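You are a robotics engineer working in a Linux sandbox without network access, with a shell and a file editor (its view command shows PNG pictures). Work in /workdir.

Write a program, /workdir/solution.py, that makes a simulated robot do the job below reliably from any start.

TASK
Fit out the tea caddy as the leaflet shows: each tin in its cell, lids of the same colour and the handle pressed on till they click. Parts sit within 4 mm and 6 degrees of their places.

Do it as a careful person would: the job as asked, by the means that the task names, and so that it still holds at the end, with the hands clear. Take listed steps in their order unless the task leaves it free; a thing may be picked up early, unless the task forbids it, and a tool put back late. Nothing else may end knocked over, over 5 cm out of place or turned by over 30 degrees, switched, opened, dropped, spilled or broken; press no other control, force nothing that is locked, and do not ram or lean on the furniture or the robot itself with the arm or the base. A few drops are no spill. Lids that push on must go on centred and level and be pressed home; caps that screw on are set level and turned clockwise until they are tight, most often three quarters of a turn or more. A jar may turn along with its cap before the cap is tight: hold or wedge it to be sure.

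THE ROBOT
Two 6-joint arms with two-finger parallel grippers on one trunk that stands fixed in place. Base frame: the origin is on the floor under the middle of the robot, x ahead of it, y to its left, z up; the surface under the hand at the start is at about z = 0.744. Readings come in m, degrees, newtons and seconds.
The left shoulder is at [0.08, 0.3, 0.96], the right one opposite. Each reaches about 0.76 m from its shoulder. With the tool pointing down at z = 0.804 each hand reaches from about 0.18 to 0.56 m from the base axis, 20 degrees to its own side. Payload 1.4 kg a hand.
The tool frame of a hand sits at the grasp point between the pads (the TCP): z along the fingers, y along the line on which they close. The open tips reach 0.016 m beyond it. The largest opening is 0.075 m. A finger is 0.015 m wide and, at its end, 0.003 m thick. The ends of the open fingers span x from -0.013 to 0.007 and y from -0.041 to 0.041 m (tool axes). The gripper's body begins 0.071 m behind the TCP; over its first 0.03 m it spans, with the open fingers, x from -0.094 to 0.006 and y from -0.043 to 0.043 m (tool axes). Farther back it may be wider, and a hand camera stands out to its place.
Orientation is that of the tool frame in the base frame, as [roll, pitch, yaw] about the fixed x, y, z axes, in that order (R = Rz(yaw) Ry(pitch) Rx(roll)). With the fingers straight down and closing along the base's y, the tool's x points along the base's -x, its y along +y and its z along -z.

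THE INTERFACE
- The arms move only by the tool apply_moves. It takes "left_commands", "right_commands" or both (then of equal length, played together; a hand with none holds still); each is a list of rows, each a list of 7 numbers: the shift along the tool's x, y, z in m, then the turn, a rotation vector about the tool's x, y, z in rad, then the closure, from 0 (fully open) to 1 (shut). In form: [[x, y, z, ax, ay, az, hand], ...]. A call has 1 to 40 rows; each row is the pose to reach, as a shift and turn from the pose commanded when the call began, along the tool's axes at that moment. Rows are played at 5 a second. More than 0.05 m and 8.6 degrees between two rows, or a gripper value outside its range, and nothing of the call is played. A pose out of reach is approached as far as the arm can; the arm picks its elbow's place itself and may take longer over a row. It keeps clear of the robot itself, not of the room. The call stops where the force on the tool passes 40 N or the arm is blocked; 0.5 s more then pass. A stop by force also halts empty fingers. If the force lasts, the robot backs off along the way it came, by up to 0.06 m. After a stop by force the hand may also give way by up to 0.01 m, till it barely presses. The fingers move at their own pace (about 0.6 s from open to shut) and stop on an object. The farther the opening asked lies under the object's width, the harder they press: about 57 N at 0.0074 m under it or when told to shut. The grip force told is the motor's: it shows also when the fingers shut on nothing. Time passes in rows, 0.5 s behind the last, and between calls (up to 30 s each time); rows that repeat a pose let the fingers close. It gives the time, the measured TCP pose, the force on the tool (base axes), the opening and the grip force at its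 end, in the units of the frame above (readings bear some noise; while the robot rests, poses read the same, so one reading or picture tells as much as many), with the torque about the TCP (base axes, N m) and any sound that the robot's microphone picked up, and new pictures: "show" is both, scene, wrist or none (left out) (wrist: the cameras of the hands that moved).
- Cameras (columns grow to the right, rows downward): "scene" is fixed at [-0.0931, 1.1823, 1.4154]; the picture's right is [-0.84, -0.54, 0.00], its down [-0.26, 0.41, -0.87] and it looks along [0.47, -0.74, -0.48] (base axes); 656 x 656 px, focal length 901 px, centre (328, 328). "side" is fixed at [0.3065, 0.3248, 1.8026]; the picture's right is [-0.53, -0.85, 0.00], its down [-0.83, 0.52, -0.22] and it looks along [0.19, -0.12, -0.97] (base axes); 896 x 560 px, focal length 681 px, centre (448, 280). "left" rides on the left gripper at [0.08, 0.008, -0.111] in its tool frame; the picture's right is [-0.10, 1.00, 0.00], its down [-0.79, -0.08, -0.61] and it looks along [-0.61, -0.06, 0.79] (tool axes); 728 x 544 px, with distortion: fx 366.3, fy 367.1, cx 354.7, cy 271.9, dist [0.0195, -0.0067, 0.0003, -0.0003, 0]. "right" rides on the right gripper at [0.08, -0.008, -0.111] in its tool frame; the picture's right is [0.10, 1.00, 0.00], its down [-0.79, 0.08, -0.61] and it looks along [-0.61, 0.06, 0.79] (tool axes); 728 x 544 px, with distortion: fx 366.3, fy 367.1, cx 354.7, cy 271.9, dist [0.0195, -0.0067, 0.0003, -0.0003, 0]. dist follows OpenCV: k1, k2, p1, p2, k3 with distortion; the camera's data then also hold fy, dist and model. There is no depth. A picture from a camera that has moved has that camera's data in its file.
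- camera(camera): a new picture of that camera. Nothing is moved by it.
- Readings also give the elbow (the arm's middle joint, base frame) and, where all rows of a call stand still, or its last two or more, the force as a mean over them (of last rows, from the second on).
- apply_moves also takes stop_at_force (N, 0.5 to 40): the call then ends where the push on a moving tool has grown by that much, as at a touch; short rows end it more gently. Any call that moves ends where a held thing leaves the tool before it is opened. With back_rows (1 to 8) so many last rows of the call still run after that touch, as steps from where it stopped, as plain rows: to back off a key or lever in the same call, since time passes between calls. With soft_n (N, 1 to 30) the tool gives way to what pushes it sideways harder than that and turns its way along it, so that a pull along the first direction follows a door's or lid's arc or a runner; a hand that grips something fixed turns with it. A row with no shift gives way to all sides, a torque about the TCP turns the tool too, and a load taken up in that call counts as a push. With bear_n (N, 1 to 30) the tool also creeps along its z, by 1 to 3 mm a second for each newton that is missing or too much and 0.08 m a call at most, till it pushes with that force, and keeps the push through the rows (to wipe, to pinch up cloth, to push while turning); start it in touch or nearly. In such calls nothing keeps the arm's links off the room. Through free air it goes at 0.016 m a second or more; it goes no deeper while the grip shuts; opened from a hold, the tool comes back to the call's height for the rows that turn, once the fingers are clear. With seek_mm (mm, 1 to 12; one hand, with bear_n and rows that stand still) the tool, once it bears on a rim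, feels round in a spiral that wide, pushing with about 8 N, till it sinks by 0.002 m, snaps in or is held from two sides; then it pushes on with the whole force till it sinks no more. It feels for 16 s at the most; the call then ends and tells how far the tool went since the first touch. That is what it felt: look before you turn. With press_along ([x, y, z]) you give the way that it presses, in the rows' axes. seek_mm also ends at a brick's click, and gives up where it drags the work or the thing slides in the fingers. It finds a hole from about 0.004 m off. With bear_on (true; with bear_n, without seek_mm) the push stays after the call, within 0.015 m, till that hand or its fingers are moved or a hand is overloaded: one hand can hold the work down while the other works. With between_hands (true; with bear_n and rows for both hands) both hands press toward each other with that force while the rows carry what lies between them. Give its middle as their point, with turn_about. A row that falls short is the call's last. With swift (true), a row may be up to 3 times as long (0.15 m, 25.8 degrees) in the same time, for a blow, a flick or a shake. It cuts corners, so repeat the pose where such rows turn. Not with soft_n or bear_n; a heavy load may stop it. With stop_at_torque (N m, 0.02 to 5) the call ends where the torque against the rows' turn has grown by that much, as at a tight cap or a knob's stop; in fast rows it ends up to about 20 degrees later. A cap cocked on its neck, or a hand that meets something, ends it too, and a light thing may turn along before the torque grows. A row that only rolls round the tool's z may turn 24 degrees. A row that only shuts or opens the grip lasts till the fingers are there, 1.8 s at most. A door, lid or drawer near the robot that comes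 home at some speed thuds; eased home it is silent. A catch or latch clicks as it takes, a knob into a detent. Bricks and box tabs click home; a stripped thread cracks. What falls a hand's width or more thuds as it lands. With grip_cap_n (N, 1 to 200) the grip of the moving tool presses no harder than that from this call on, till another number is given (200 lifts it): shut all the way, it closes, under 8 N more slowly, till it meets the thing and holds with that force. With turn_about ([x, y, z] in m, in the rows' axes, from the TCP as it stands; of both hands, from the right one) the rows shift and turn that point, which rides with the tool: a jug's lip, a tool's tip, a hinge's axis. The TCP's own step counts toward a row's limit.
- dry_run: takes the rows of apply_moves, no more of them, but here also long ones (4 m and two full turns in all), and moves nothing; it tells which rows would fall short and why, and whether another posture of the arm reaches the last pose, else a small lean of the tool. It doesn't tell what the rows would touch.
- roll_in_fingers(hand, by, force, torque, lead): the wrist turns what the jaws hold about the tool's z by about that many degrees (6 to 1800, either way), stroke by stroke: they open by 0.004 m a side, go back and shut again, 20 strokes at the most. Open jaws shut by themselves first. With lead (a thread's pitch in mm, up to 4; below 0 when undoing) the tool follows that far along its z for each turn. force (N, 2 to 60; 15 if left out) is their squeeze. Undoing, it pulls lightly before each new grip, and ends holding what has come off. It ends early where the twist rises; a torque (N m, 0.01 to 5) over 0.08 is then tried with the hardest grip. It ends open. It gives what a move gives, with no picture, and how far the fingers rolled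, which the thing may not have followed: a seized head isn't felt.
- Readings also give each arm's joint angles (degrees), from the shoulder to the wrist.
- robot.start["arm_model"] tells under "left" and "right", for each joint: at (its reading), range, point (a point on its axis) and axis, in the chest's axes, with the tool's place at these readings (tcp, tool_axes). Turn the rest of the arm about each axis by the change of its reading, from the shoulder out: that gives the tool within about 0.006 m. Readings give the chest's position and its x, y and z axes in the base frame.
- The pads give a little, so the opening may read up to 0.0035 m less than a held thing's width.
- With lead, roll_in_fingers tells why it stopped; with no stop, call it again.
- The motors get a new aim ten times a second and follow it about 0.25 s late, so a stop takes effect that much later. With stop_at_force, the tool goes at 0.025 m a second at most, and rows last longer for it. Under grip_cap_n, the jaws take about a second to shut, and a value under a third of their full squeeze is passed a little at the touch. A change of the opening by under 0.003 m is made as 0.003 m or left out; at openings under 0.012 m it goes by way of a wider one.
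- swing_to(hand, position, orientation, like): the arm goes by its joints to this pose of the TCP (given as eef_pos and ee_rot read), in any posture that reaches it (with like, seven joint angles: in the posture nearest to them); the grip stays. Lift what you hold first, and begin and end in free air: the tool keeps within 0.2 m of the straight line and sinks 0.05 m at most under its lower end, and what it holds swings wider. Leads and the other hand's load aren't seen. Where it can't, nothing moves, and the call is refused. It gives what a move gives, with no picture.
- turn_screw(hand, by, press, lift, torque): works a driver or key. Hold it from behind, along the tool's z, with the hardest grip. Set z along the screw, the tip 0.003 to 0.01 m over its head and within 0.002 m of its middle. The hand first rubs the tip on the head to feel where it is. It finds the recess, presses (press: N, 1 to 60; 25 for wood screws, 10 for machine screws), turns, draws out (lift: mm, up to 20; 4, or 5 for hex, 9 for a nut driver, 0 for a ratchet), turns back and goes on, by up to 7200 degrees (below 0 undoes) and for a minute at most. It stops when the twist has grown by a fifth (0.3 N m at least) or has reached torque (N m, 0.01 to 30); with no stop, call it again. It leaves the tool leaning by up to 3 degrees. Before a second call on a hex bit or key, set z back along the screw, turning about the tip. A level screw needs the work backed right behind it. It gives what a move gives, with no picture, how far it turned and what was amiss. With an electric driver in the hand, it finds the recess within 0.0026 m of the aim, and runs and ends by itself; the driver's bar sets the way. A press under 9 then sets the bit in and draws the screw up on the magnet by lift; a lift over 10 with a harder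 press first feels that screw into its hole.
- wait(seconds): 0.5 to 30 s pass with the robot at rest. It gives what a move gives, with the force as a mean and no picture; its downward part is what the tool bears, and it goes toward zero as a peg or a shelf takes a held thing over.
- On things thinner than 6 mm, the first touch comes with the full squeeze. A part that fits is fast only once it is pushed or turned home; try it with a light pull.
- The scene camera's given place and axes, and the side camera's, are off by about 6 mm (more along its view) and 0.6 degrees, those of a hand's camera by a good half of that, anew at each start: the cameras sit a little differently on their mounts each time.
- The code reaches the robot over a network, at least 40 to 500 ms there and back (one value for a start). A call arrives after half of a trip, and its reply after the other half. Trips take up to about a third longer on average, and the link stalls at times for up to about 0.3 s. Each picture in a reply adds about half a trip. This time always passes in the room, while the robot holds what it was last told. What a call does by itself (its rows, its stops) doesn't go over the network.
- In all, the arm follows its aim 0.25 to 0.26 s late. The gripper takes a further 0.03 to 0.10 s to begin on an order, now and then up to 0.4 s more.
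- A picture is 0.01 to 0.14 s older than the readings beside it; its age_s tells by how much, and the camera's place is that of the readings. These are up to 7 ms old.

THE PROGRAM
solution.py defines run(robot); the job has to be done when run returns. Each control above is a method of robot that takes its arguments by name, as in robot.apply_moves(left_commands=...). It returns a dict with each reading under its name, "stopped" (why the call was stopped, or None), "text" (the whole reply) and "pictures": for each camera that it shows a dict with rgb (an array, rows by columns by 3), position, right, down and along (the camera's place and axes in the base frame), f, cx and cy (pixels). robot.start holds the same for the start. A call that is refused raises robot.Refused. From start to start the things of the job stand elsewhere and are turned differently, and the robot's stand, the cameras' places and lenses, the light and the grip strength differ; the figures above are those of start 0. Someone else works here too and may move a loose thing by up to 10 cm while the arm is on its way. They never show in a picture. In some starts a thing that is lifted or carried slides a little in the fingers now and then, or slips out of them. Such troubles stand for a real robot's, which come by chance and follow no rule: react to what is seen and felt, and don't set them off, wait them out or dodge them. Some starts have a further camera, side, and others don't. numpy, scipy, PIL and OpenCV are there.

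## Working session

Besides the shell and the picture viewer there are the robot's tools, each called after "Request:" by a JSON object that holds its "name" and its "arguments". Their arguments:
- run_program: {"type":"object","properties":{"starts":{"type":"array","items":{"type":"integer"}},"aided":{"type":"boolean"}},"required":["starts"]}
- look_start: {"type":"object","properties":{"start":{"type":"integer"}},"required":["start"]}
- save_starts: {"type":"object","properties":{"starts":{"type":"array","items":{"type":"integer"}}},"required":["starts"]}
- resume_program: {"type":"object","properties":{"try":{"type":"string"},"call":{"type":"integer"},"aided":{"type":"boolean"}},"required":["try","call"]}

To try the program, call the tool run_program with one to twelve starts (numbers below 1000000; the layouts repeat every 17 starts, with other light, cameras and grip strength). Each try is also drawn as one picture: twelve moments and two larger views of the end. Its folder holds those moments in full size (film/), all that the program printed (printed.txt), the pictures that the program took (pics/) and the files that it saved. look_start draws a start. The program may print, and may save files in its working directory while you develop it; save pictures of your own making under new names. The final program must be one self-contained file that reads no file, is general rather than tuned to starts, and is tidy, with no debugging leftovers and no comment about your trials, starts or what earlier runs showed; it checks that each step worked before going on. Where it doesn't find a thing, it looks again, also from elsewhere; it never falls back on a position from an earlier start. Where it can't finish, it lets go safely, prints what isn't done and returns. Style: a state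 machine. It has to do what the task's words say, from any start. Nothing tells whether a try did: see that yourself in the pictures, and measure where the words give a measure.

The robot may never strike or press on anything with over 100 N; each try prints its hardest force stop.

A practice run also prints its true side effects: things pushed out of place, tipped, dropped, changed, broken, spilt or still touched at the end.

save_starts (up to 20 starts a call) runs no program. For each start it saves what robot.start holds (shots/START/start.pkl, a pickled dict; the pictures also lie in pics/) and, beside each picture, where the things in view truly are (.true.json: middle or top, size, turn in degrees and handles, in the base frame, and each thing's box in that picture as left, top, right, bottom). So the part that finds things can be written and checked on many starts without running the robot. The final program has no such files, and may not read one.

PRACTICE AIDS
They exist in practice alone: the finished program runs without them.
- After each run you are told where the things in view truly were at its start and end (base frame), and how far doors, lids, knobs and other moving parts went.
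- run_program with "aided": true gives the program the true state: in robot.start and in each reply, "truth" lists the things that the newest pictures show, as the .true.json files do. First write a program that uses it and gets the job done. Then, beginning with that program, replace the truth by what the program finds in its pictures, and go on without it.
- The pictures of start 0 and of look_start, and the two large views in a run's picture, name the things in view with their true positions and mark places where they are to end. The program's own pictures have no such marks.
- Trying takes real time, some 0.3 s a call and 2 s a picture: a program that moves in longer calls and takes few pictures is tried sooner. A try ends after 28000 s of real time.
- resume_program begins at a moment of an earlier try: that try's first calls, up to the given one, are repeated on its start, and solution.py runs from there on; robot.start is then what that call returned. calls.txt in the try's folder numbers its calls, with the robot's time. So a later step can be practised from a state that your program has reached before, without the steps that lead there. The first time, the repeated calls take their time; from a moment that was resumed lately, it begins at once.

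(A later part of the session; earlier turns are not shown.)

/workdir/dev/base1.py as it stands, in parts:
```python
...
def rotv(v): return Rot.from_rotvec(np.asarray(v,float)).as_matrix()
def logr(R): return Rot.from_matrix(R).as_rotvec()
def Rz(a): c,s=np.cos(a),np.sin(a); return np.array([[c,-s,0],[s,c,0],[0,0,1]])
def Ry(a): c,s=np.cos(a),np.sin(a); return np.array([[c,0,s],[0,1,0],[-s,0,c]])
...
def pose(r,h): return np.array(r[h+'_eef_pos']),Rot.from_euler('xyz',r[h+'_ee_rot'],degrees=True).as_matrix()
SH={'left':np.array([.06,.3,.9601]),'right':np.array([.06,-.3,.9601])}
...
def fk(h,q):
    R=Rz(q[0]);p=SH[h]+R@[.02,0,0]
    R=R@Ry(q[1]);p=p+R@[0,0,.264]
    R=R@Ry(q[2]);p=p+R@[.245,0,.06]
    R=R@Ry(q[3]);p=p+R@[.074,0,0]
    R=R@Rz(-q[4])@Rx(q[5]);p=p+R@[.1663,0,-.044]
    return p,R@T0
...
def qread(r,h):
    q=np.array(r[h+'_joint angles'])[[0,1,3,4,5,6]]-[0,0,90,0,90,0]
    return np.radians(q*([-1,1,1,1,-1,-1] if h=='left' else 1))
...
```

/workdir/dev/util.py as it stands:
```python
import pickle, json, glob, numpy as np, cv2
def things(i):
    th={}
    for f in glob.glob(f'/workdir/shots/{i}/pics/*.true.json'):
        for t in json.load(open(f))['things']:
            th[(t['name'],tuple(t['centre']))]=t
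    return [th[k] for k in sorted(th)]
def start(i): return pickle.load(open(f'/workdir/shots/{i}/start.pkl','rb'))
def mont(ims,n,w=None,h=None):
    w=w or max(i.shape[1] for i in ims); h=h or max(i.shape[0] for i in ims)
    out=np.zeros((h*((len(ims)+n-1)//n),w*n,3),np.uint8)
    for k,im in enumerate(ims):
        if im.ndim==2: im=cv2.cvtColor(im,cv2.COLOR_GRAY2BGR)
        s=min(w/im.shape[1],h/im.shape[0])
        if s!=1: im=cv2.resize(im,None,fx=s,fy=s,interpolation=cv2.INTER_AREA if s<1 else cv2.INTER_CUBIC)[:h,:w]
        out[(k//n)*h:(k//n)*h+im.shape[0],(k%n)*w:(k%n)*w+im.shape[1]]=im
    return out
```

```bash
cd /workdir && cat >> dev/base1.py <<'E'
def elbow(h,q): return SH[h]+Rz(q[0])@(np.array([.02,0,0])+Ry(q[1])@[0,0,.264])
def qfine(r,h):
    q=qread(r,h);q0=q.copy();p,R=pose(r,h);e=np.array(r[h+'_elbow'])
    def res(q):
        a,B=fk(h,q);return np.r_[(a-p)*1e4,np.degrees(logr(B@R.T))*10,np.degrees(q-q0)*10,(elbow(h,q)-e)*1e4]
    r0=res(q);J=np.array([(res(q+d)-r0)/1e-5 for d in np.eye(6)*1e-5]).T
    q=q-np.linalg.lstsq(J,r0,rcond=None)[0]
    return q
def jac(h,q):
    p,R=fk(h,q);J=[]
    for d in np.eye(6)*1e-6:
        a,B=fk(h,q+d);J.append(np.r_[a-p,logr(B@R.T)]/1e-6)
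    return np.array(J).T
E
cat > /tmp/c.py <<'E'
import sys; sys.path.insert(0,'/workdir/dev')
from util import *
from base1 import *
np.set_printoptions(precision=2,floatmode='fixed',sign=' ')
L=pickle.load(open('/workdir/runs/003_start9/log.pkl','rb'))
q0=None;h='right'
for tag,qc,r in L:
    if tag=='pic': continue
    if tag=='st0': q0=qc;print(np.degrees(q0[h]))
    if tag in('st','st0'):
        q=qfine(r,h);tau=jac(h,q).T@np.r_[r[h+'_contact_force'],r[h+'_torque']]
        print('%5.1f'%np.degrees(qc[h][0]-q0[h][0]),np.degrees(q-q0[h]),np.degrees(q-qc[h]),tau,r['time_s'])
E
python3 /tmp/c.py
```

```text
[ 0.00 27.33 -6.66 59.33 -0.00  0.00]
  0.0 [-0.33 -1.27  1.28  1.12  0.17 -0.98] [-0.33 -1.27  1.28  1.12  0.17 -0.98] [-0.27  1.06  2.86  2.15  0.15 -0.14] 96.7
  0.5 [-0.03 -0.78  0.61  1.03  0.22 -0.31] [-0.53 -1.28  1.11  0.53 -0.28 -0.81] [-0.41  1.39  3.00  2.03  0.19 -0.15] 97.5
  1.0 [ 0.79 -0.27  0.11  0.95  0.57  0.44] [-0.21 -1.27  1.11 -0.05 -0.43 -0.56] [-0.06  1.47  3.41  2.34 -0.02 -0.10] 98.8
  1.5 [ 1.11  0.40 -0.62  1.02  0.97  0.79] [-0.39 -1.10  0.88 -0.48 -0.53 -0.71] [-0.56  1.00  2.97  2.21  0.21 -0.16] 99.7
  2.0 [ 1.60  0.76 -0.87  1.12  1.44  1.31] [-0.40 -1.24  1.13 -0.88 -0.56 -0.69] [-0.47  1.33  2.99  2.00  0.19 -0.15] 100.6
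  2.5 [ 1.99  1.20 -1.27  1.66  1.59  1.71] [-0.51 -1.30  1.23 -0.84 -0.91 -0.79] [-0.36  1.15  2.95  2.11  0.11 -0.14] 101.7
  3.0 [ 2.64  1.50 -1.48  1.78  2.28  2.29] [-0.36 -1.50  1.52 -1.22 -0.72 -0.71] [-0.41  0.90  2.67  1.98  0.12 -0.15] 102.6
  3.1 [ 2.68  2.00 -2.00  2.22  2.38  2.53] [-0.42 -1.10  1.10 -0.88 -0.72 -0.57] [-0.11  1.04  2.97  2.21 -0.01 -0.14] 103.5
  3.2 [ 2.68  1.99 -2.04  2.45  2.43  2.53] [-0.52 -1.21  1.16 -0.75 -0.77 -0.67] [-0.44  1.04  2.84  2.04  0.14 -0.12] 104.6
  3.3 [ 2.68  1.99 -2.04  2.45  2.44  2.57] [-0.62 -1.31  1.26 -0.85 -0.86 -0.73] [-0.17  1.15  2.80  1.97 -0.01 -0.14] 105.5
  3.4 [ 2.68  1.99 -2.04  2.45  2.44  2.57] [-0.72 -1.41  1.36 -0.95 -0.96 -0.83] [-0.54  1.54  3.22  2.09  0.19 -0.15] 106.4
  3.5 [ 3.07  2.19 -2.09  2.63  2.88  2.98] [-0.43 -1.31  1.41 -0.87 -0.62 -0.52] [-0.34  1.14  2.98  2.15  0.05 -0.16] 107.6
  3.6 [ 3.13  2.32 -2.35  2.76  2.94  3.12] [-0.47 -1.28  1.25 -0.84 -0.66 -0.48] [-0.54  1.24  3.18  2.26  0.17 -0.16] 108.5
  3.6 [ 3.13  2.31 -2.34  2.77  2.93  3.12] [-0.47 -1.29  1.26 -0.83 -0.67 -0.48] [-0.25  1.40  3.34  2.33  0.05 -0.14] 109.3
  3.6 [ 3.13  2.31 -2.34  2.77  2.93  3.12] [-0.47 -1.29  1.26 -0.83 -0.67 -0.48] [-0.48  0.95  2.76  2.07  0.13 -0.15] 110.5
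  3.0 [ 3.03  2.21 -2.17  2.60  2.97  3.04] [ 0.03 -0.79  0.83 -0.40 -0.03  0.04] [-0.00  0.92  2.21  1.56 -0.06 -0.02] 111.4
  2.5 [ 2.82  2.20 -2.11  2.58  2.78  3.03] [ 0.32 -0.30  0.39  0.08  0.28  0.53] [ 0.10  0.22  0.66  0.52 -0.07  0.05] 112.3
  2.0 [ 2.29  2.18 -2.06  2.54  2.58  2.77] [ 0.29  0.18 -0.06  0.54  0.58  0.77] [ 0.24 -0.50 -1.06 -0.67 -0.05  0.11] 113.4
  1.5 [ 1.98  2.14 -2.03  2.50  2.21  2.30] [ 0.48  0.64 -0.53  1.00  0.71  0.80] [ 0.52 -0.79 -1.63 -1.03 -0.19  0.16] 114.3
  1.0 [ 1.17  2.16 -1.43  1.77  1.58  1.56] [ 0.17  1.16 -0.43  0.77  0.58  0.56] [ 0.50 -0.77 -2.29 -1.66 -0.15  0.15] 115.3
  0.5 [ 0.88  1.96 -0.90  1.26  1.05  1.37] [ 0.38  1.46 -0.40  0.76  0.55  0.87] [ 0.17 -0.92 -2.94 -2.23 -0.07  0.17] 116.5
  0.0 [ 0.32  1.66 -0.66  0.93  0.59  0.78] [ 0.32  1.66 -0.66  0.93  0.59  0.78] [ 0.48 -0.81 -2.71 -2.07 -0.17  0.15] 117.6
 -0.5 [-0.11  1.00  0.01  0.40  0.41  0.31] [ 0.39  1.50 -0.49  0.90  0.91  0.81] [ 0.40 -0.61 -2.42 -1.91 -0.17  0.13] 118.5
 -1.0 [-0.81  0.43  0.76 -0.31 -0.50 -0.29] [ 0.19  1.43 -0.24  0.69  0.50  0.71] [ 0.07 -0.80 -2.94 -2.30  0.00  0.10] 119.8
 -1.5 [-0.91  0.21  0.92 -0.62 -0.59 -0.58] [ 0.59  1.71 -0.58  0.88  0.91  0.92] [ 0.31 -0.89 -3.01 -2.32 -0.10  0.12] 120.7
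 -2.0 [-1.61 -0.06  1.05 -0.87 -1.27 -1.10] [ 0.39  1.94 -0.95  1.13  0.73  0.90] [ 0.02 -0.48 -2.27 -1.87  0.02  0.08] 121.6
 -2.5 [-2.11 -1.04  2.22 -2.02 -1.59 -1.62] [ 0.39  1.46 -0.28  0.48  0.91  0.88] [ 0.14 -0.48 -2.72 -2.28 -0.07  0.13] 123.0
 -3.0 [-2.60 -1.19  2.26 -2.13 -2.18 -1.96] [ 0.40  1.81 -0.74  0.87  0.82  1.04] [ 0.10 -0.71 -2.83 -2.22 -0.04  0.11] 123.8
 -3.1 [-2.62 -1.20  2.17 -2.10 -2.42 -2.13] [ 0.48  1.90 -0.93  1.00  0.68  0.97] [ 0.33 -0.68 -2.42 -1.85 -0.12  0.11] 124.7
 -3.2 [-2.93 -1.20  2.11 -2.03 -2.58 -2.29] [ 0.27  2.00 -1.09  1.17  0.62  0.91] [ 0.55 -0.73 -2.58 -1.99 -0.22  0.13] 125.9
 -3.3 [-2.96 -1.21  2.14 -2.08 -2.68 -2.41] [ 0.34  2.09 -1.16  1.22  0.62  0.89] [ 0.36 -0.93 -3.29 -2.52 -0.14  0.13] 126.8
 -3.4 [-2.98 -1.46  2.40 -2.24 -2.59 -2.49] [ 0.42  1.94 -1.00  1.16  0.81  0.91] [ 0.57 -0.58 -2.75 -2.22 -0.23  0.16] 127.7
 -3.5 [-3.01 -1.47  2.40 -2.36 -2.66 -2.52] [ 0.49  2.03 -1.10  1.14  0.84  0.98] [ 0.40 -0.78 -2.77 -2.10 -0.16  0.16] 128.8
 -3.6 [-3.03 -1.47  2.53 -2.50 -2.75 -2.64] [ 0.57  2.13 -1.07  1.10  0.85  0.96] [ 0.18 -0.80 -2.51 -1.83 -0.07  0.10] 129.7
 -3.6 [-3.03 -1.48  2.51 -2.48 -2.76 -2.63] [ 0.57  2.12 -1.09  1.12  0.84  0.97] [ 0.09 -0.63 -2.55 -2.00 -0.04  0.11] 130.6
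  0.0 [-0.11 -1.27  1.20 -1.19 -0.68 -0.93] [-0.11 -1.27  1.20 -1.19 -0.68 -0.93] [ 0.10  0.84  2.71  2.05 -0.03 -0.12] 131.9
  3.0 [ 2.72  1.73 -1.51  1.46  1.75  1.59] [-0.28 -1.27  1.49 -1.54 -1.25 -1.41] [ 0.06  1.43  2.87  1.82 -0.04 -0.10] 132.8
  0.0 [-0.06  1.51 -0.77  1.13  0.92  0.69] [-0.06  1.51 -0.77  1.13  0.92  0.69] [-0.08 -0.69 -2.35 -1.81  0.03  0.10] 133.9
 -3.0 [-3.14 -1.70  2.43 -1.67 -1.55 -2.09] [-0.14  1.30 -0.57  1.33  1.45  0.91] [-0.25 -1.03 -2.59 -1.79  0.04  0.06] 135.1
  0.0 [-0.33 -1.73  1.93 -1.40 -1.01 -1.08] [-0.33 -1.73  1.93 -1.40 -1.01 -1.08] [-0.41  1.35  3.16  2.10  0.13 -0.14] 136.2
  6.0 [ 5.80  4.84 -4.48  4.41  4.49  4.40] [-0.20 -1.16  1.52 -1.59 -1.51 -1.60] [ 0.17  1.29  2.98  2.09 -0.17 -0.08] 137.2
  0.0 [-0.01  1.68 -0.68  1.33  1.51  1.28] [-0.01  1.68 -0.68  1.33  1.51  1.28] [ 0.16 -1.22 -2.93 -2.00 -0.04  0.08] 138.6
```

```bash
cd /workdir && cat > /tmp/c.py <<'E'
import sys; sys.path.insert(0,'/workdir/dev')
from util import *
d='/workdir/runs/002_start0/pics/'
a=cv2.imread(d+'002_left.png')[130:310,420:660]
b=cv2.imread(d+'007_right.png')[150:330,195:435]
L=pickle.load(open('/workdir/runs/003_start9/log.pkl','rb'))
R=[r['pictures']['right']['rgb'][:,:,::-1] for t,q,r in L if t=='rack']
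cv2.imwrite('/workdir/v/a.png',mont([a,b,mont([r[60:400,130:590] for r in R[:4]],2),mont([r[60:400,130:590] for r in R[4:8]],2)],2,920,680))
E
python3 /tmp/c.py
```

```text
(no output)
```

View /workdir/v/a.png

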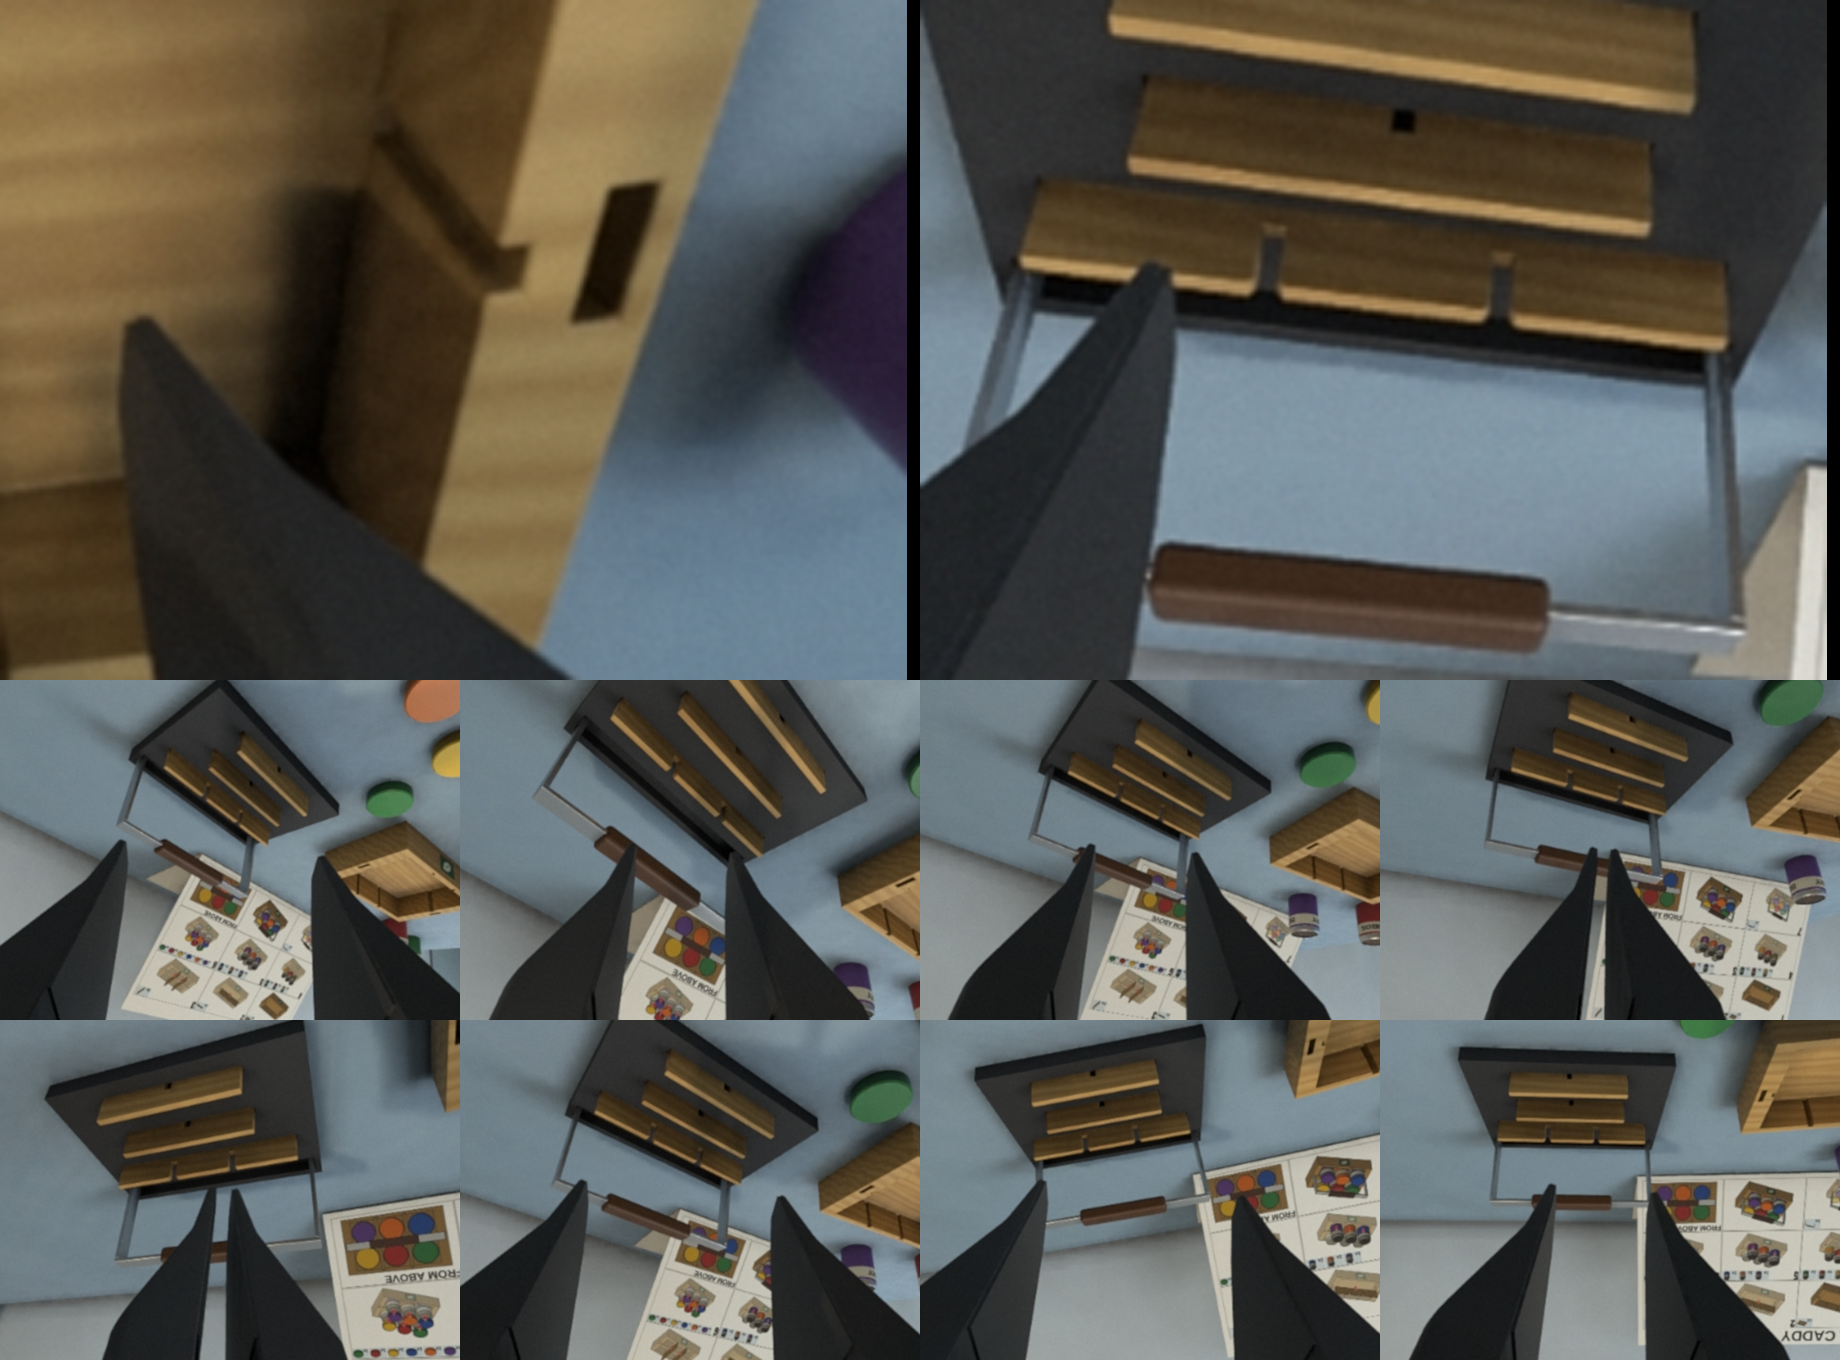

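```bash
cd /workdir && cat > dev/vis0.py <<'E'
import numpy as np, cv2
from base1 import *
def T(p,R):
    M=np.eye(4);M[:3,:3]=R;M[:3,3]=p;return M
def inv(M): return np.linalg.inv(M)
def tf(M,P): return P@M[:3,:3].T+M[:3,3]
def orth(R):
    u,_,v=np.linalg.svd(R);return u@v
class Pic:
    def __init__(s,d):
        s.rgb=d['rgb'];s.fx=d['f'];s.fy=d.get('fy',d['f']);s.cx=d['cx']-.5;s.cy=d['cy']-.5;s.k=np.array(d.get('dist',np.zeros(5)),float)
        s.T=T(d['position'],orth(np.array([d['right'],d['down'],d['along']]).T))
        s.f=s.rgb.astype(np.float32)
        s.h,s.w=s.rgb.shape[:2]
    def proj(s,P):
        z=np.maximum(P[...,2],1e-3);x=P[...,0]/z;y=P[...,1]/z;r=np.minimum(x*x+y*y,2.5);k=s.k
        g=1+r*(k[0]+r*(k[1]+r*k[4]))
        return np.stack([s.fx*(x*g+2*k[2]*x*y+k[3]*(r+2*x*x))+s.cx,s.fy*(y*g+k[2]*(r+2*y*y)+2*k[3]*x*y)+s.cy],-1)
    def ray(s,uv):
        K=np.array([[s.fx,0,s.cx],[0,s.fy,s.cy],[0,0,1]])
        a=cv2.undistortPoints(np.array(uv,float).reshape(-1,1,2),K,s.k)[:,0]
        return np.c_[a,np.ones(len(a))]
    def samp(s,uv,im=None):
        uv=uv.astype(np.float32);return cv2.remap(s.f if im is None else im,uv[...,0],uv[...,1],cv2.INTER_LINEAR,borderMode=cv2.BORDER_REPLICATE)
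def hidden(P,c,boxes,eps=3e-4):
    d=c-P;d=np.where(np.abs(d)<1e-9,1e-9,d);h=np.zeros(len(P),bool)
    for lo,hi in boxes:
        a=(np.array(lo)+eps-P)/d;b=(np.array(hi)-eps-P)/d
        t0=np.minimum(a,b).max(1);t1=np.maximum(a,b).min(1);h|=(t1>np.maximum(t0,0))&(t0<1)
    return h
def caddy(g):
    L,W,H,l,w,F=g[:6];E=[]
    for s in(-1,1):
        E+=[((-L,s*W,H),(L,s*W,H),40),((s*L,-W,H),(s*L,W,H),26),((-L,s*W,0),(L,s*W,0),40),((s*L,-W,0),(s*L,W,0),26),
            ((-l,s*w,H),(l,s*w,H),34),((s*l,-w,H),(s*l,w,H),22),((-l,s*w,F),(l,s*w,F),20),((s*l,-w,F),(s*l,w,F),14)]
        for t in(-1,1): E+=[((s*L,t*W,0),(s*L,t*W,H),9)]
    B=[((-L,w,0),(L,W,H)),((-L,-W,0),(L,-w,H)),((l,-W,0),(L,W,H)),((-L,-W,0),(-l,W,H)),((-L,-W,0),(L,W,F))]
    return E,B
def pts(E):
    P=[];D=[];I=[]
    for i,(a,b,n) in enumerate(E):
        a=np.array(a,float);b=np.array(b,float);t=(np.arange(n)+1)/(n+1)
        P.append(a+t[:,None]*(b-a));D.append(np.tile((b-a)/np.linalg.norm(b-a),(n,1)));I+=[i]*n
    return np.vstack(P),np.vstack(D),np.array(I)
def search(pic,uv,n,rad):
    s=np.arange(-rad-2,rad+2.01,.5);t=np.c_[-n[:,1],n[:,0]]
    pr=sum(pic.samp(uv[:,None]+s[None,:,None]*n[:,None]+k*t[:,None]) for k in(-1.5,0,1.5))/3
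    g=np.linalg.norm(pr[:,4:]-pr[:,:-4],axis=2);s=s[2:-2]
    sc=g*np.exp(-.5*(s/(rad*.8))**2);sc[:,1:-1]*=(g[:,1:-1]>=g[:,2:])&(g[:,1:-1]>=g[:,:-2]);sc[:,:2]=0;sc[:,-2:]=0
    j=np.clip(sc.argmax(1),2,len(s)-3);i=np.arange(len(j))
    a,b,c=g[i,j-2],g[i,j],g[i,j+2]
    return s[j]+np.clip(.5*(a-c)/(a-2*b+c-1e-6),-.5,.5),np.where(sc[i,j]>0,b,0)
def step(M,x,c=np.zeros(3)):
    return M@T(x[:3],rotv(x[3:]))
def fit(pic,M,model,mask=None,rads=(12,8,5,3,2,2),ret=False):
    E,B=model;P0,D0,I0=pts(E)
    for rad in rads:
        Pc=tf(M,P0);uv=pic.proj(Pc)
        ok=~hidden(P0,inv(M)[:3,3],B)&(Pc[:,2]>.02)&(uv[:,0]>4)&(uv[:,1]>4)&(uv[:,0]<pic.w-5)&(uv[:,1]<pic.h-5)
        if mask is not None: ok[ok]&=mask[uv[ok,1].astype(int),uv[ok,0].astype(int)]==0
        if ok.sum()<20: return (M,0,None) if ret else (M,0)
        P=P0[ok];uv=uv[ok];t=pic.proj(tf(M,P+1e-4*D0[ok]))-uv;t/=np.linalg.norm(t,axis=1)[:,None];n=np.c_[t[:,1],-t[:,0]]
        d,g=search(pic,uv,n,rad);tgt=uv+d[:,None]*n;w0=np.clip((g-6)/25,0,1)
        for it in range(4):
            f=lambda x:((pic.proj(tf(step(M,x),P))-tgt)*n).sum(1)
            r=f(np.zeros(6));J=np.array([(f(e)-r)/1e-5 for e in np.eye(6)*1e-5]).T
            w=w0/(1+(r/(rad*.25))**2)**2
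            M=step(M,-np.linalg.solve(J.T@(J*w[:,None])+np.eye(6)*1e-1,J.T@(w*r)))
    sc=np.mean((np.abs(r)<.8)&(g>8))
    return (M,sc,(np.nonzero(ok)[0],tgt,n,w0,r)) if ret else (M,sc)
def gmask(pic):
    m=((pic.rgb.max(2)<75)&(np.ptp(pic.rgb,axis=2)<14)).astype(np.uint8);m[:200]=0;m[420:]=1
    m=cv2.morphologyEx(m,cv2.MORPH_OPEN,np.ones((3,3)));return cv2.dilate(m,np.ones((13,13)))
def draw(pic,M,model,im=None,z=1):
    if im is None: im=cv2.resize(pic.rgb[:,:,::-1],None,fx=z,fy=z,interpolation=cv2.INTER_CUBIC)
    P,_,_=pts(model[0]);P=P[~hidden(P,inv(M)[:3,3],model[1])]
    for u in pic.proj(tf(M,P)): cv2.circle(im,tuple(np.round(((u+.5)*z-.5)*16).astype(int).tolist()),16,(0,0,255),-1,cv2.LINE_AA,4)
    return im
def gfit(pic,M0,model,mask,span=4):
    best=(M0,0)
    for a in sorted([(a,b) for a in range(-span,span+1,2) for b in range(-span,span+1,2)],key=lambda a:a[0]**2+a[1]**2):
        r=fit(pic,T(np.zeros(3),rotv(np.radians([a[0],a[1],0])))@M0,model,mask)
        if r[1]>best[1]: best=r
        if best[1]>.72: break
    return best
E
cat > /tmp/c.py <<'E'
import sys; sys.path.insert(0,'/workdir/dev')
from util import *
from vis0 import *
np.set_printoptions(precision=2,floatmode='fixed',sign=' ')
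g=[.105,.0645,.044,.086,.0565,.006];model=caddy(g);out={};ims=[]
for st in (9,13,7):
  L=pickle.load(open(f'/workdir/runs/003_start{st}/log.pkl','rb'));out[st]=[];C=np.eye(4)
  for tag,qc,r in L:
    if tag!='pic': last=r
    if tag in('cad','pic'):
        pic=Pic(r['pictures']['left']);t=[t for t in r['truth'] if t['name']=='tea caddy']
        if t: W=T(np.array(t[0]['centre'])-[0,0,.022],Rz(np.radians(t[0]['yaw'])))
        m=gmask(pic);M0=inv(pic.T)@W
        M,sc=gfit(pic,C@M0,model,m)
        M,sc,ob=fit(pic,M,model,m,rads=(3,2,2),ret=True)
        if sc>.55: C=M@inv(M0)
        Tc=W@inv(M);dR=np.degrees(logr(Tc[:3,:3]@pic.T[:3,:3].T))
        if st==9 or sc<.6: print(st,tag,round(sc,2),(Tc[:3,3]-pic.T[:3,3])*1000,dR,np.median(np.abs(ob[4])).round(2))
        if len(ims)<4: ims.append(draw(pic,M,model))
        pic.f=None;last={k:v for k,v in last.items() if k!='pictures'}
        out[st].append(dict(tag=tag,qc=qc['left'],r=last,M=M,sc=sc,W=W,pic=pic,ob=ob))
pickle.dump(out,open('/tmp/fits.pkl','wb'))
cv2.imwrite('/workdir/v/a.png',mont(ims,2))
E
time python3 /tmp/c.py
```

```text
9 cad 0.91 [ 2.26  3.23  8.32] [ 1.16  0.34 -1.47] 0.19
9 cad 0.87 [13.47 -0.50  9.82] [ 0.39  1.64 -2.01] 0.14
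9 cad 0.97 [ 5.49 -0.48  9.48] [ 1.14  0.31 -2.01] 0.14
9 cad 0.87 [ 4.44 -2.04  6.31] [ 0.59  0.05 -1.51] 0.18
9 cad 0.94 [ 4.05  7.13  5.45] [ 0.09  0.24 -1.98] 0.19
9 cad 0.92 [ 4.96 -2.42  6.62] [ 0.68 -0.33 -1.71] 0.15
9 cad 0.88 [ 2.86  5.37  6.27] [ 0.92  0.27 -1.95] 0.22
9 cad 0.87 [ 3.00 -5.79  7.06] [ 0.72 -0.48 -1.84] 0.16
9 cad 0.91 [ 2.59  5.80  6.75] [ 0.96  0.48 -1.90] 0.26
9 cad 0.92 [-0.32  5.60  7.01] [ 0.34  0.50 -2.34] 0.14
9 cad 0.92 [ 5.22 -2.28  7.71] [ 0.84  0.24 -1.67] 0.22
9 cad 0.88 [-1.75  9.24  7.66] [ 0.62  0.75 -2.34] 0.17
9 cad 0.94 [ 0.10  4.89  7.39] [ 0.59  0.49 -1.76] 0.15
9 cad 0.88 [-0.62  4.64  5.27] [ 0.52  0.35 -1.95] 0.17
9 pic 0.81 [ 4.36  1.27  5.51] [ 0.98  0.41 -1.85] 0.27
9 pic 0.8 [ 4.37  1.40  5.72] [ 0.94  0.28 -1.84] 0.2
9 pic 0.81 [ 4.36  1.06  6.06] [ 0.89  0.20 -1.85] 0.16
9 pic 0.81 [ 4.33  1.15  5.84] [ 0.84  0.10 -1.87] 0.17
9 pic 0.82 [ 4.09  1.19  5.93] [ 0.89  0.16 -1.84] 0.16
9 pic 0.81 [ 4.94  3.60  5.75] [ 0.78  0.27 -1.62] 0.18
9 pic 0.79 [ 5.21  3.90  5.76] [ 0.74  0.21 -1.72] 0.16
9 pic 0.79 [ 5.09  4.11  4.81] [ 0.73  0.50 -1.73] 0.21
9 pic 0.77 [ 4.68  4.04  4.71] [ 0.86  0.49 -1.77] 0.2
9 pic 0.77 [ 4.62  4.81  5.22] [ 0.79  0.39 -1.82] 0.2
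9 pic 0.77 [ 4.45  4.65  5.32] [ 0.81  0.43 -1.82] 0.23
9 pic 0.78 [ 4.38  4.69  5.28] [ 0.81  0.40 -1.83] 0.26
9 pic 0.8 [ 4.71  3.49  5.39] [ 0.75  0.46 -1.86] 0.19
9 pic 0.8 [ 4.82  2.51  4.94] [ 0.97 -0.01 -1.44] 0.15
real	0m7.910s
user	0m7.716s
sys	0m0.336s
```

View /workdir/v/a.png

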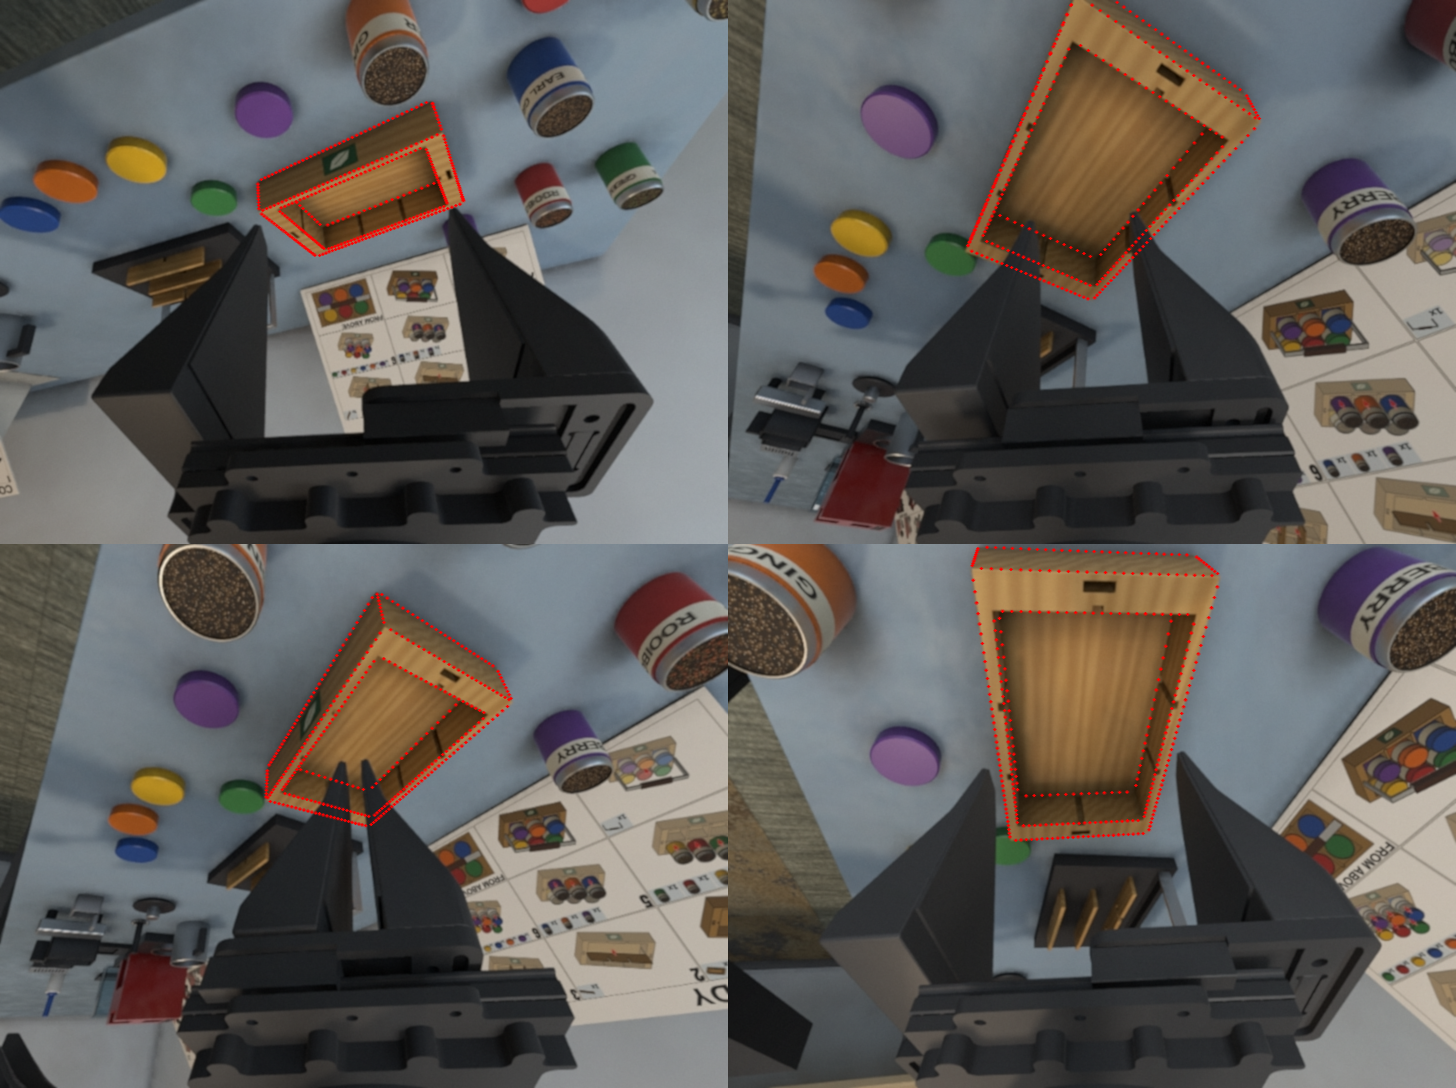

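```bash
cd /workdir && cat > /tmp/c.py <<'E'
import sys; sys.path.insert(0,'/workdir/dev')
from util import *
from vis0 import *
from scipy.optimize import least_squares
np.set_printoptions(precision=2,floatmode='fixed',sign=' ')
out=pickle.load(open('/tmp/fits.pkl','rb'))
g0=np.array([.105,.0645,.044,.086,.0565,.006])
for st in out:
    A=[];b=[]
    for o in out[st]:
        if o['tag']!='cad':continue
        idx,tgt,n,w0,r=o['ob'];pic=o['pic'];fx,fy,cx,cy,k=pic.fx,pic.fy,pic.cx,pic.cy,pic.k.copy()
        def f(x):
            P=pts(caddy(g0+np.r_[0,x[6:11]])[0])[0][idx]
            pic.fx=fx+x[11]*1e3;pic.fy=fy+x[12]*1e3;pic.cx=cx+x[13]*1e3;pic.cy=cy+x[14]*1e3;pic.k=k+[x[15],0,0,0,0]
            return ((pic.proj(tf(step(o['M'],x[:6]),P))-tgt)*n).sum(1)
        J=np.array([(f(e)-f(e*0))/1e-5 for e in np.eye(16)*1e-5]).T;r=f(np.zeros(16));w=np.sqrt(w0*(np.abs(r)<1.2))
        J*=w[:,None];r*=w;Q=np.linalg.qr(J[:,:6])[0];A.append(J[:,6:]-Q@(Q.T@J[:,6:]));b.append(r-Q@(Q.T@r))
    A=np.vstack(A);b=np.concatenate(b)
    print(st,-np.linalg.lstsq(A,b,rcond=None)[0]*1e3,-np.linalg.lstsq(A[:,:5],b,rcond=None)[0]*1e3)
def rect(x0,x1,y0,y1,z,sym):
    X,Y=np.meshgrid(np.arange(x0,x1,.05)/1e3,np.arange(y0,y1,.05)/1e3);S=[]
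    for st in out:
      for o in out[st][:14]:
        pic=o['pic'];pic.f=pic.rgb
        for a,b in sym:
            S.append(pic.samp(pic.proj(tf(o['M'],np.stack([a*X,b*Y,X*0+z],-1)))))
    im=np.median(S,axis=0).astype(np.uint8)[:,:,::-1].copy()
    for x in range(x0,x1):
        for y in range(y0,y1): cv2.circle(im,((x-x0)*20,(y-y0)*20),2 if x%5==0 and y%5==0 else 0,(255,255,255),-1)
    return im
sym=[(1,1),(-1,1),(1,-1),(-1,-1)]
cv2.imwrite('/workdir/v/a.png',mont([rect(80,110,-15,15,.044,sym),rect(15,45,45,75,.044,sym)],2))
# arm error model
for st in out:
    O=[o for o in out[st] if o['sc']>.6 and np.allclose(o['W'],out[st][-1]['W'])]
    Q=[qfine(o['r'],'left') for o in O];X=inv(T(*pose(O[0]['r'],'left')))@O[0]['pic'].T
    def res(x,mode):
        r=[]
        for o,q in zip(O,Q):
            e=o['qc']-q;Tt=T(*fk('left',q));lever=np.linalg.norm((Tt[:3,3]-SH['left'])[:2])
            d=x[:6]+(x[18:24]*e*10 if mode>=1 else 0)
            if mode>=2: d=d+np.r_[0,x[24]*np.sin(q[1]),x[25]*np.cos(q[1]+q[2]),x[26]*np.cos(q[1]+q[2]+q[3]),x[27]*np.sin(q[4]),x[28]*np.sin(q[5])]
            Wm=step(T(*fk('left',q+d))@X,x[6:12])@o['M'];W=step(o['W'],x[12:18])
            r+=[*(Wm[:3,3]-W[:3,3])*1e3,*np.degrees(logr(Wm[:3,:3]@W[:3,:3].T))*4]
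        return np.r_[r,x[:6]/.05,x[6:9]/.004,x[9:12]/.006,x[12:15]/.0005,x[15:17]/1e-4,x[17]/.006,x[18:]/.1]
    for mode in (0,1,2):
        s=least_squares(res,np.zeros(29),args=(mode,));x=s.x;r=s.fun[:len(O)*6].reshape(-1,6)
        print(st,len(O),mode,'rms',r.std(0),'off',np.degrees(x[:6]),'cam',x[6:9]*1e3,np.degrees(x[9:12]));print('      flex',x[18:24]*10,np.degrees(x[24:]))
E
time python3 /tmp/c.py
```

```text
9 [-0.17 -0.63  0.15  0.04  0.25 -5.12 -2.75 -0.16 -7.14 -3.71] [-0.10 -0.70  0.17  0.11 -0.22]
13 [-0.02 -0.75  0.16  0.25 -0.21 -3.02 -1.89  0.08 -2.59 -5.24] [ 0.03 -0.74  0.17  0.30 -0.42]
7 [-0.12 -0.21  0.23  0.10  0.15 -0.73 -1.86  0.67  0.73 -1.37] [-0.13 -0.42  0.24  0.09  0.07]
9 28 0 rms [ 0.77  1.04  0.94  0.71  1.27  0.68] off [-0.14  0.18  0.25 -0.06 -0.31  1.92] cam [ 1.97  7.95 -1.99] [ 0.11 -0.20 -0.16]
      flex [ 0.00  0.00  0.00  0.00  0.00  0.00] [ 0.00  0.00  0.00  0.00  0.00]
9 28 1 rms [ 0.69  0.52  0.62  0.78  1.26  0.54] off [-0.11  0.34  0.03 -0.04 -0.28  1.90] cam [ 1.71  8.20 -2.48] [ 0.14 -0.18 -0.14]
      flex [-0.22 -0.06 -0.02  0.01  0.01 -0.12] [ 0.00  0.00  0.00  0.00  0.00]
9 28 2 rms [ 0.70  0.45  0.53  0.74  1.29  0.45] off [-0.11  0.27  0.90  0.22 -0.27  1.91] cam [ 1.64  7.05 -1.48] [ 0.17 -0.18 -0.13]
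      flex [-0.25 -0.05 -0.02  0.02 -0.04 -0.09] [ 0.01 -1.23  0.25  0.20 -0.17]
13 11 0 rms [ 0.58  0.67  0.59  0.44  0.50  0.32] off [ 1.18  0.01  0.14  1.63  0.34 -3.77] cam [-1.80  1.55  0.17] [ 0.07  0.13  0.07]
      flex [ 0.00  0.00  0.00  0.00  0.00  0.00] [ 0.00  0.00  0.00  0.00  0.00]
13 11 1 rms [ 0.42  0.30  0.29  0.40  0.41  0.25] off [ 0.91  0.34 -0.20  1.70  0.18 -3.90] cam [-0.31  1.55 -1.22] [ 0.06  0.08  0.00]
      flex [-0.29  0.01  0.18  0.20 -0.08 -0.01] [ 0.00  0.00  0.00  0.00  0.00]
13 11 2 rms [ 0.30  0.30  0.22  0.37  0.39  0.21] off [ 0.97  0.32  0.32  1.48  0.17 -3.84] cam [-0.73  0.69 -0.21] [ 0.02  0.03 -0.03]
      flex [-0.30  0.01  0.17  0.23 -0.04 -0.00] [-0.19 -0.75  1.69 -1.61 -0.52]
7 28 0 rms [ 1.71  5.19  3.61  1.49  2.02  0.79] off [ 0.48 -0.27  1.75 -2.98  2.18  0.95] cam [-4.38  5.55 -7.44] [-0.30  0.59  0.56]
      flex [ 0.00  0.00  0.00  0.00  0.00  0.00] [ 0.00  0.00  0.00  0.00  0.00]
7 28 1 rms [ 1.88  4.87  3.48  1.48  1.86  0.90] off [ 0.48  0.02  1.52 -3.10  2.21  1.02] cam [-4.70  6.62 -8.75] [-0.20  0.56  0.55]
      flex [-0.38 -0.03  0.00 -0.02  0.11 -0.02] [ 0.00  0.00  0.00  0.00  0.00]
7 28 2 rms [ 1.86  4.89  3.40  1.49  1.94  0.71] off [ 0.56 -1.41  0.31 -2.93  2.28  1.07] cam [-5.07  3.72 -4.86] [-0.27  0.60  0.58]
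      flex [-0.36 -0.03  0.03 -0.06  0.13  0.03] [ 0.75  1.82  1.02 -0.97 -0.17]
real	0m10.821s
user	0m9.524s
sys	0m2.034s
```

View /workdir/v/a.png

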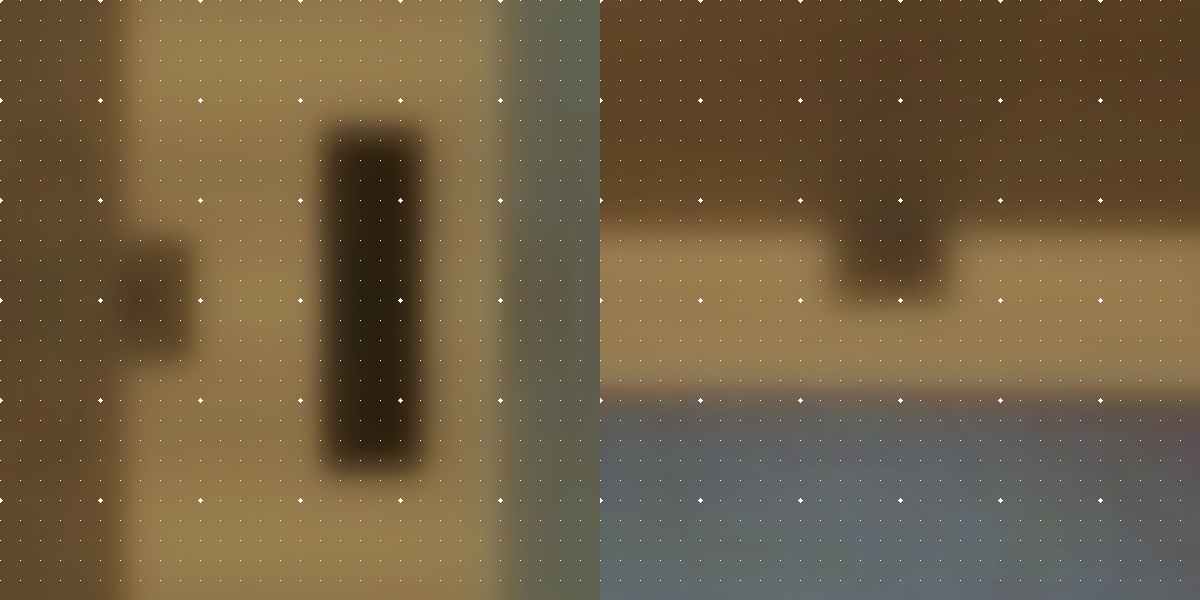

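```bash
cd /workdir && cat > /tmp/c.py <<'E'
import sys; sys.path.insert(0,'/workdir/dev')
from util import *
from vis0 import *
np.set_printoptions(precision=2,floatmode='fixed',sign=' ')
out=pickle.load(open('/tmp/fits.pkl','rb'))
g0=np.array([.105,.0645,.044,.086,.0565,.006]);model=caddy(g0)
for o in out[7][:15]:
    Tc=o['W']@inv(o['M']);pic=o['pic'];print(round(o['sc'],2),(Tc[:3,3]-pic.T[:3,3])*1000,np.degrees(logr(Tc[:3,:3]@pic.T[:3,:3].T)))
ims=[]
for o in [out[9][1],out[9][4],out[9][8],out[9][14],out[7][3],out[13][6]]:
    idx,tgt,n,w0,r=o['ob'];im=o['pic'].rgb[:,:,::-1].copy()
    for t,nn,w,rr in zip(tgt,n,w0,r):
        if w>.2:
            a=t+nn*rr;b=a-nn*rr*12;cv2.line(im,tuple(a.round().astype(int).tolist()),tuple(b.round().astype(int).tolist()),(0,0,255),1)
    c=tgt.mean(0).astype(int);x=int(np.clip(c[0]-290,0,148))
    ims.append(im[:380,x:x+580])
cv2.imwrite('/workdir/v/a.png',mont(ims,3))
E
time python3 /tmp/c.py
```

```text
0.77 [-4.13 17.25  7.27] [-1.48 -0.22 -2.08]
0.94 [-1.65 -0.64  3.05] [-1.47 -1.74 -1.95]
0.69 [-17.60   6.07   6.30] [-2.70 -3.88 -1.68]
0.66 [  0.91  16.34   7.70] [-2.96 -3.12 -1.51]
0.73 [-2.54 16.64  5.30] [-1.50 -0.39 -2.08]
0.92 [-4.16  1.11  3.89] [-1.51 -0.49 -2.27]
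0.96 [-5.45  2.23  4.62] [-2.53 -0.14 -2.26]
0.92 [-1.27 -0.31  1.38] [-1.70 -2.11 -1.81]
0.96 [-6.26  0.43  4.30] [-1.66  0.58 -2.09]
0.89 [-4.08  1.18  1.48] [-2.26 -0.50 -1.96]
0.91 [-5.22 -0.70  4.45] [-1.51 -0.25 -1.99]
0.93 [-2.94 -0.97  0.72] [-2.02 -2.42 -1.62]
0.74 [  0.24  22.20   2.01] [-2.15 -0.72 -2.04]
0.94 [-1.21 -0.22 -0.39] [-1.93 -2.13 -1.46]
0.8 [-1.93  1.95 -0.48] [-1.84 -1.22 -2.19]
real	0m0.369s
user	0m0.516s
sys	0m0.056s
```

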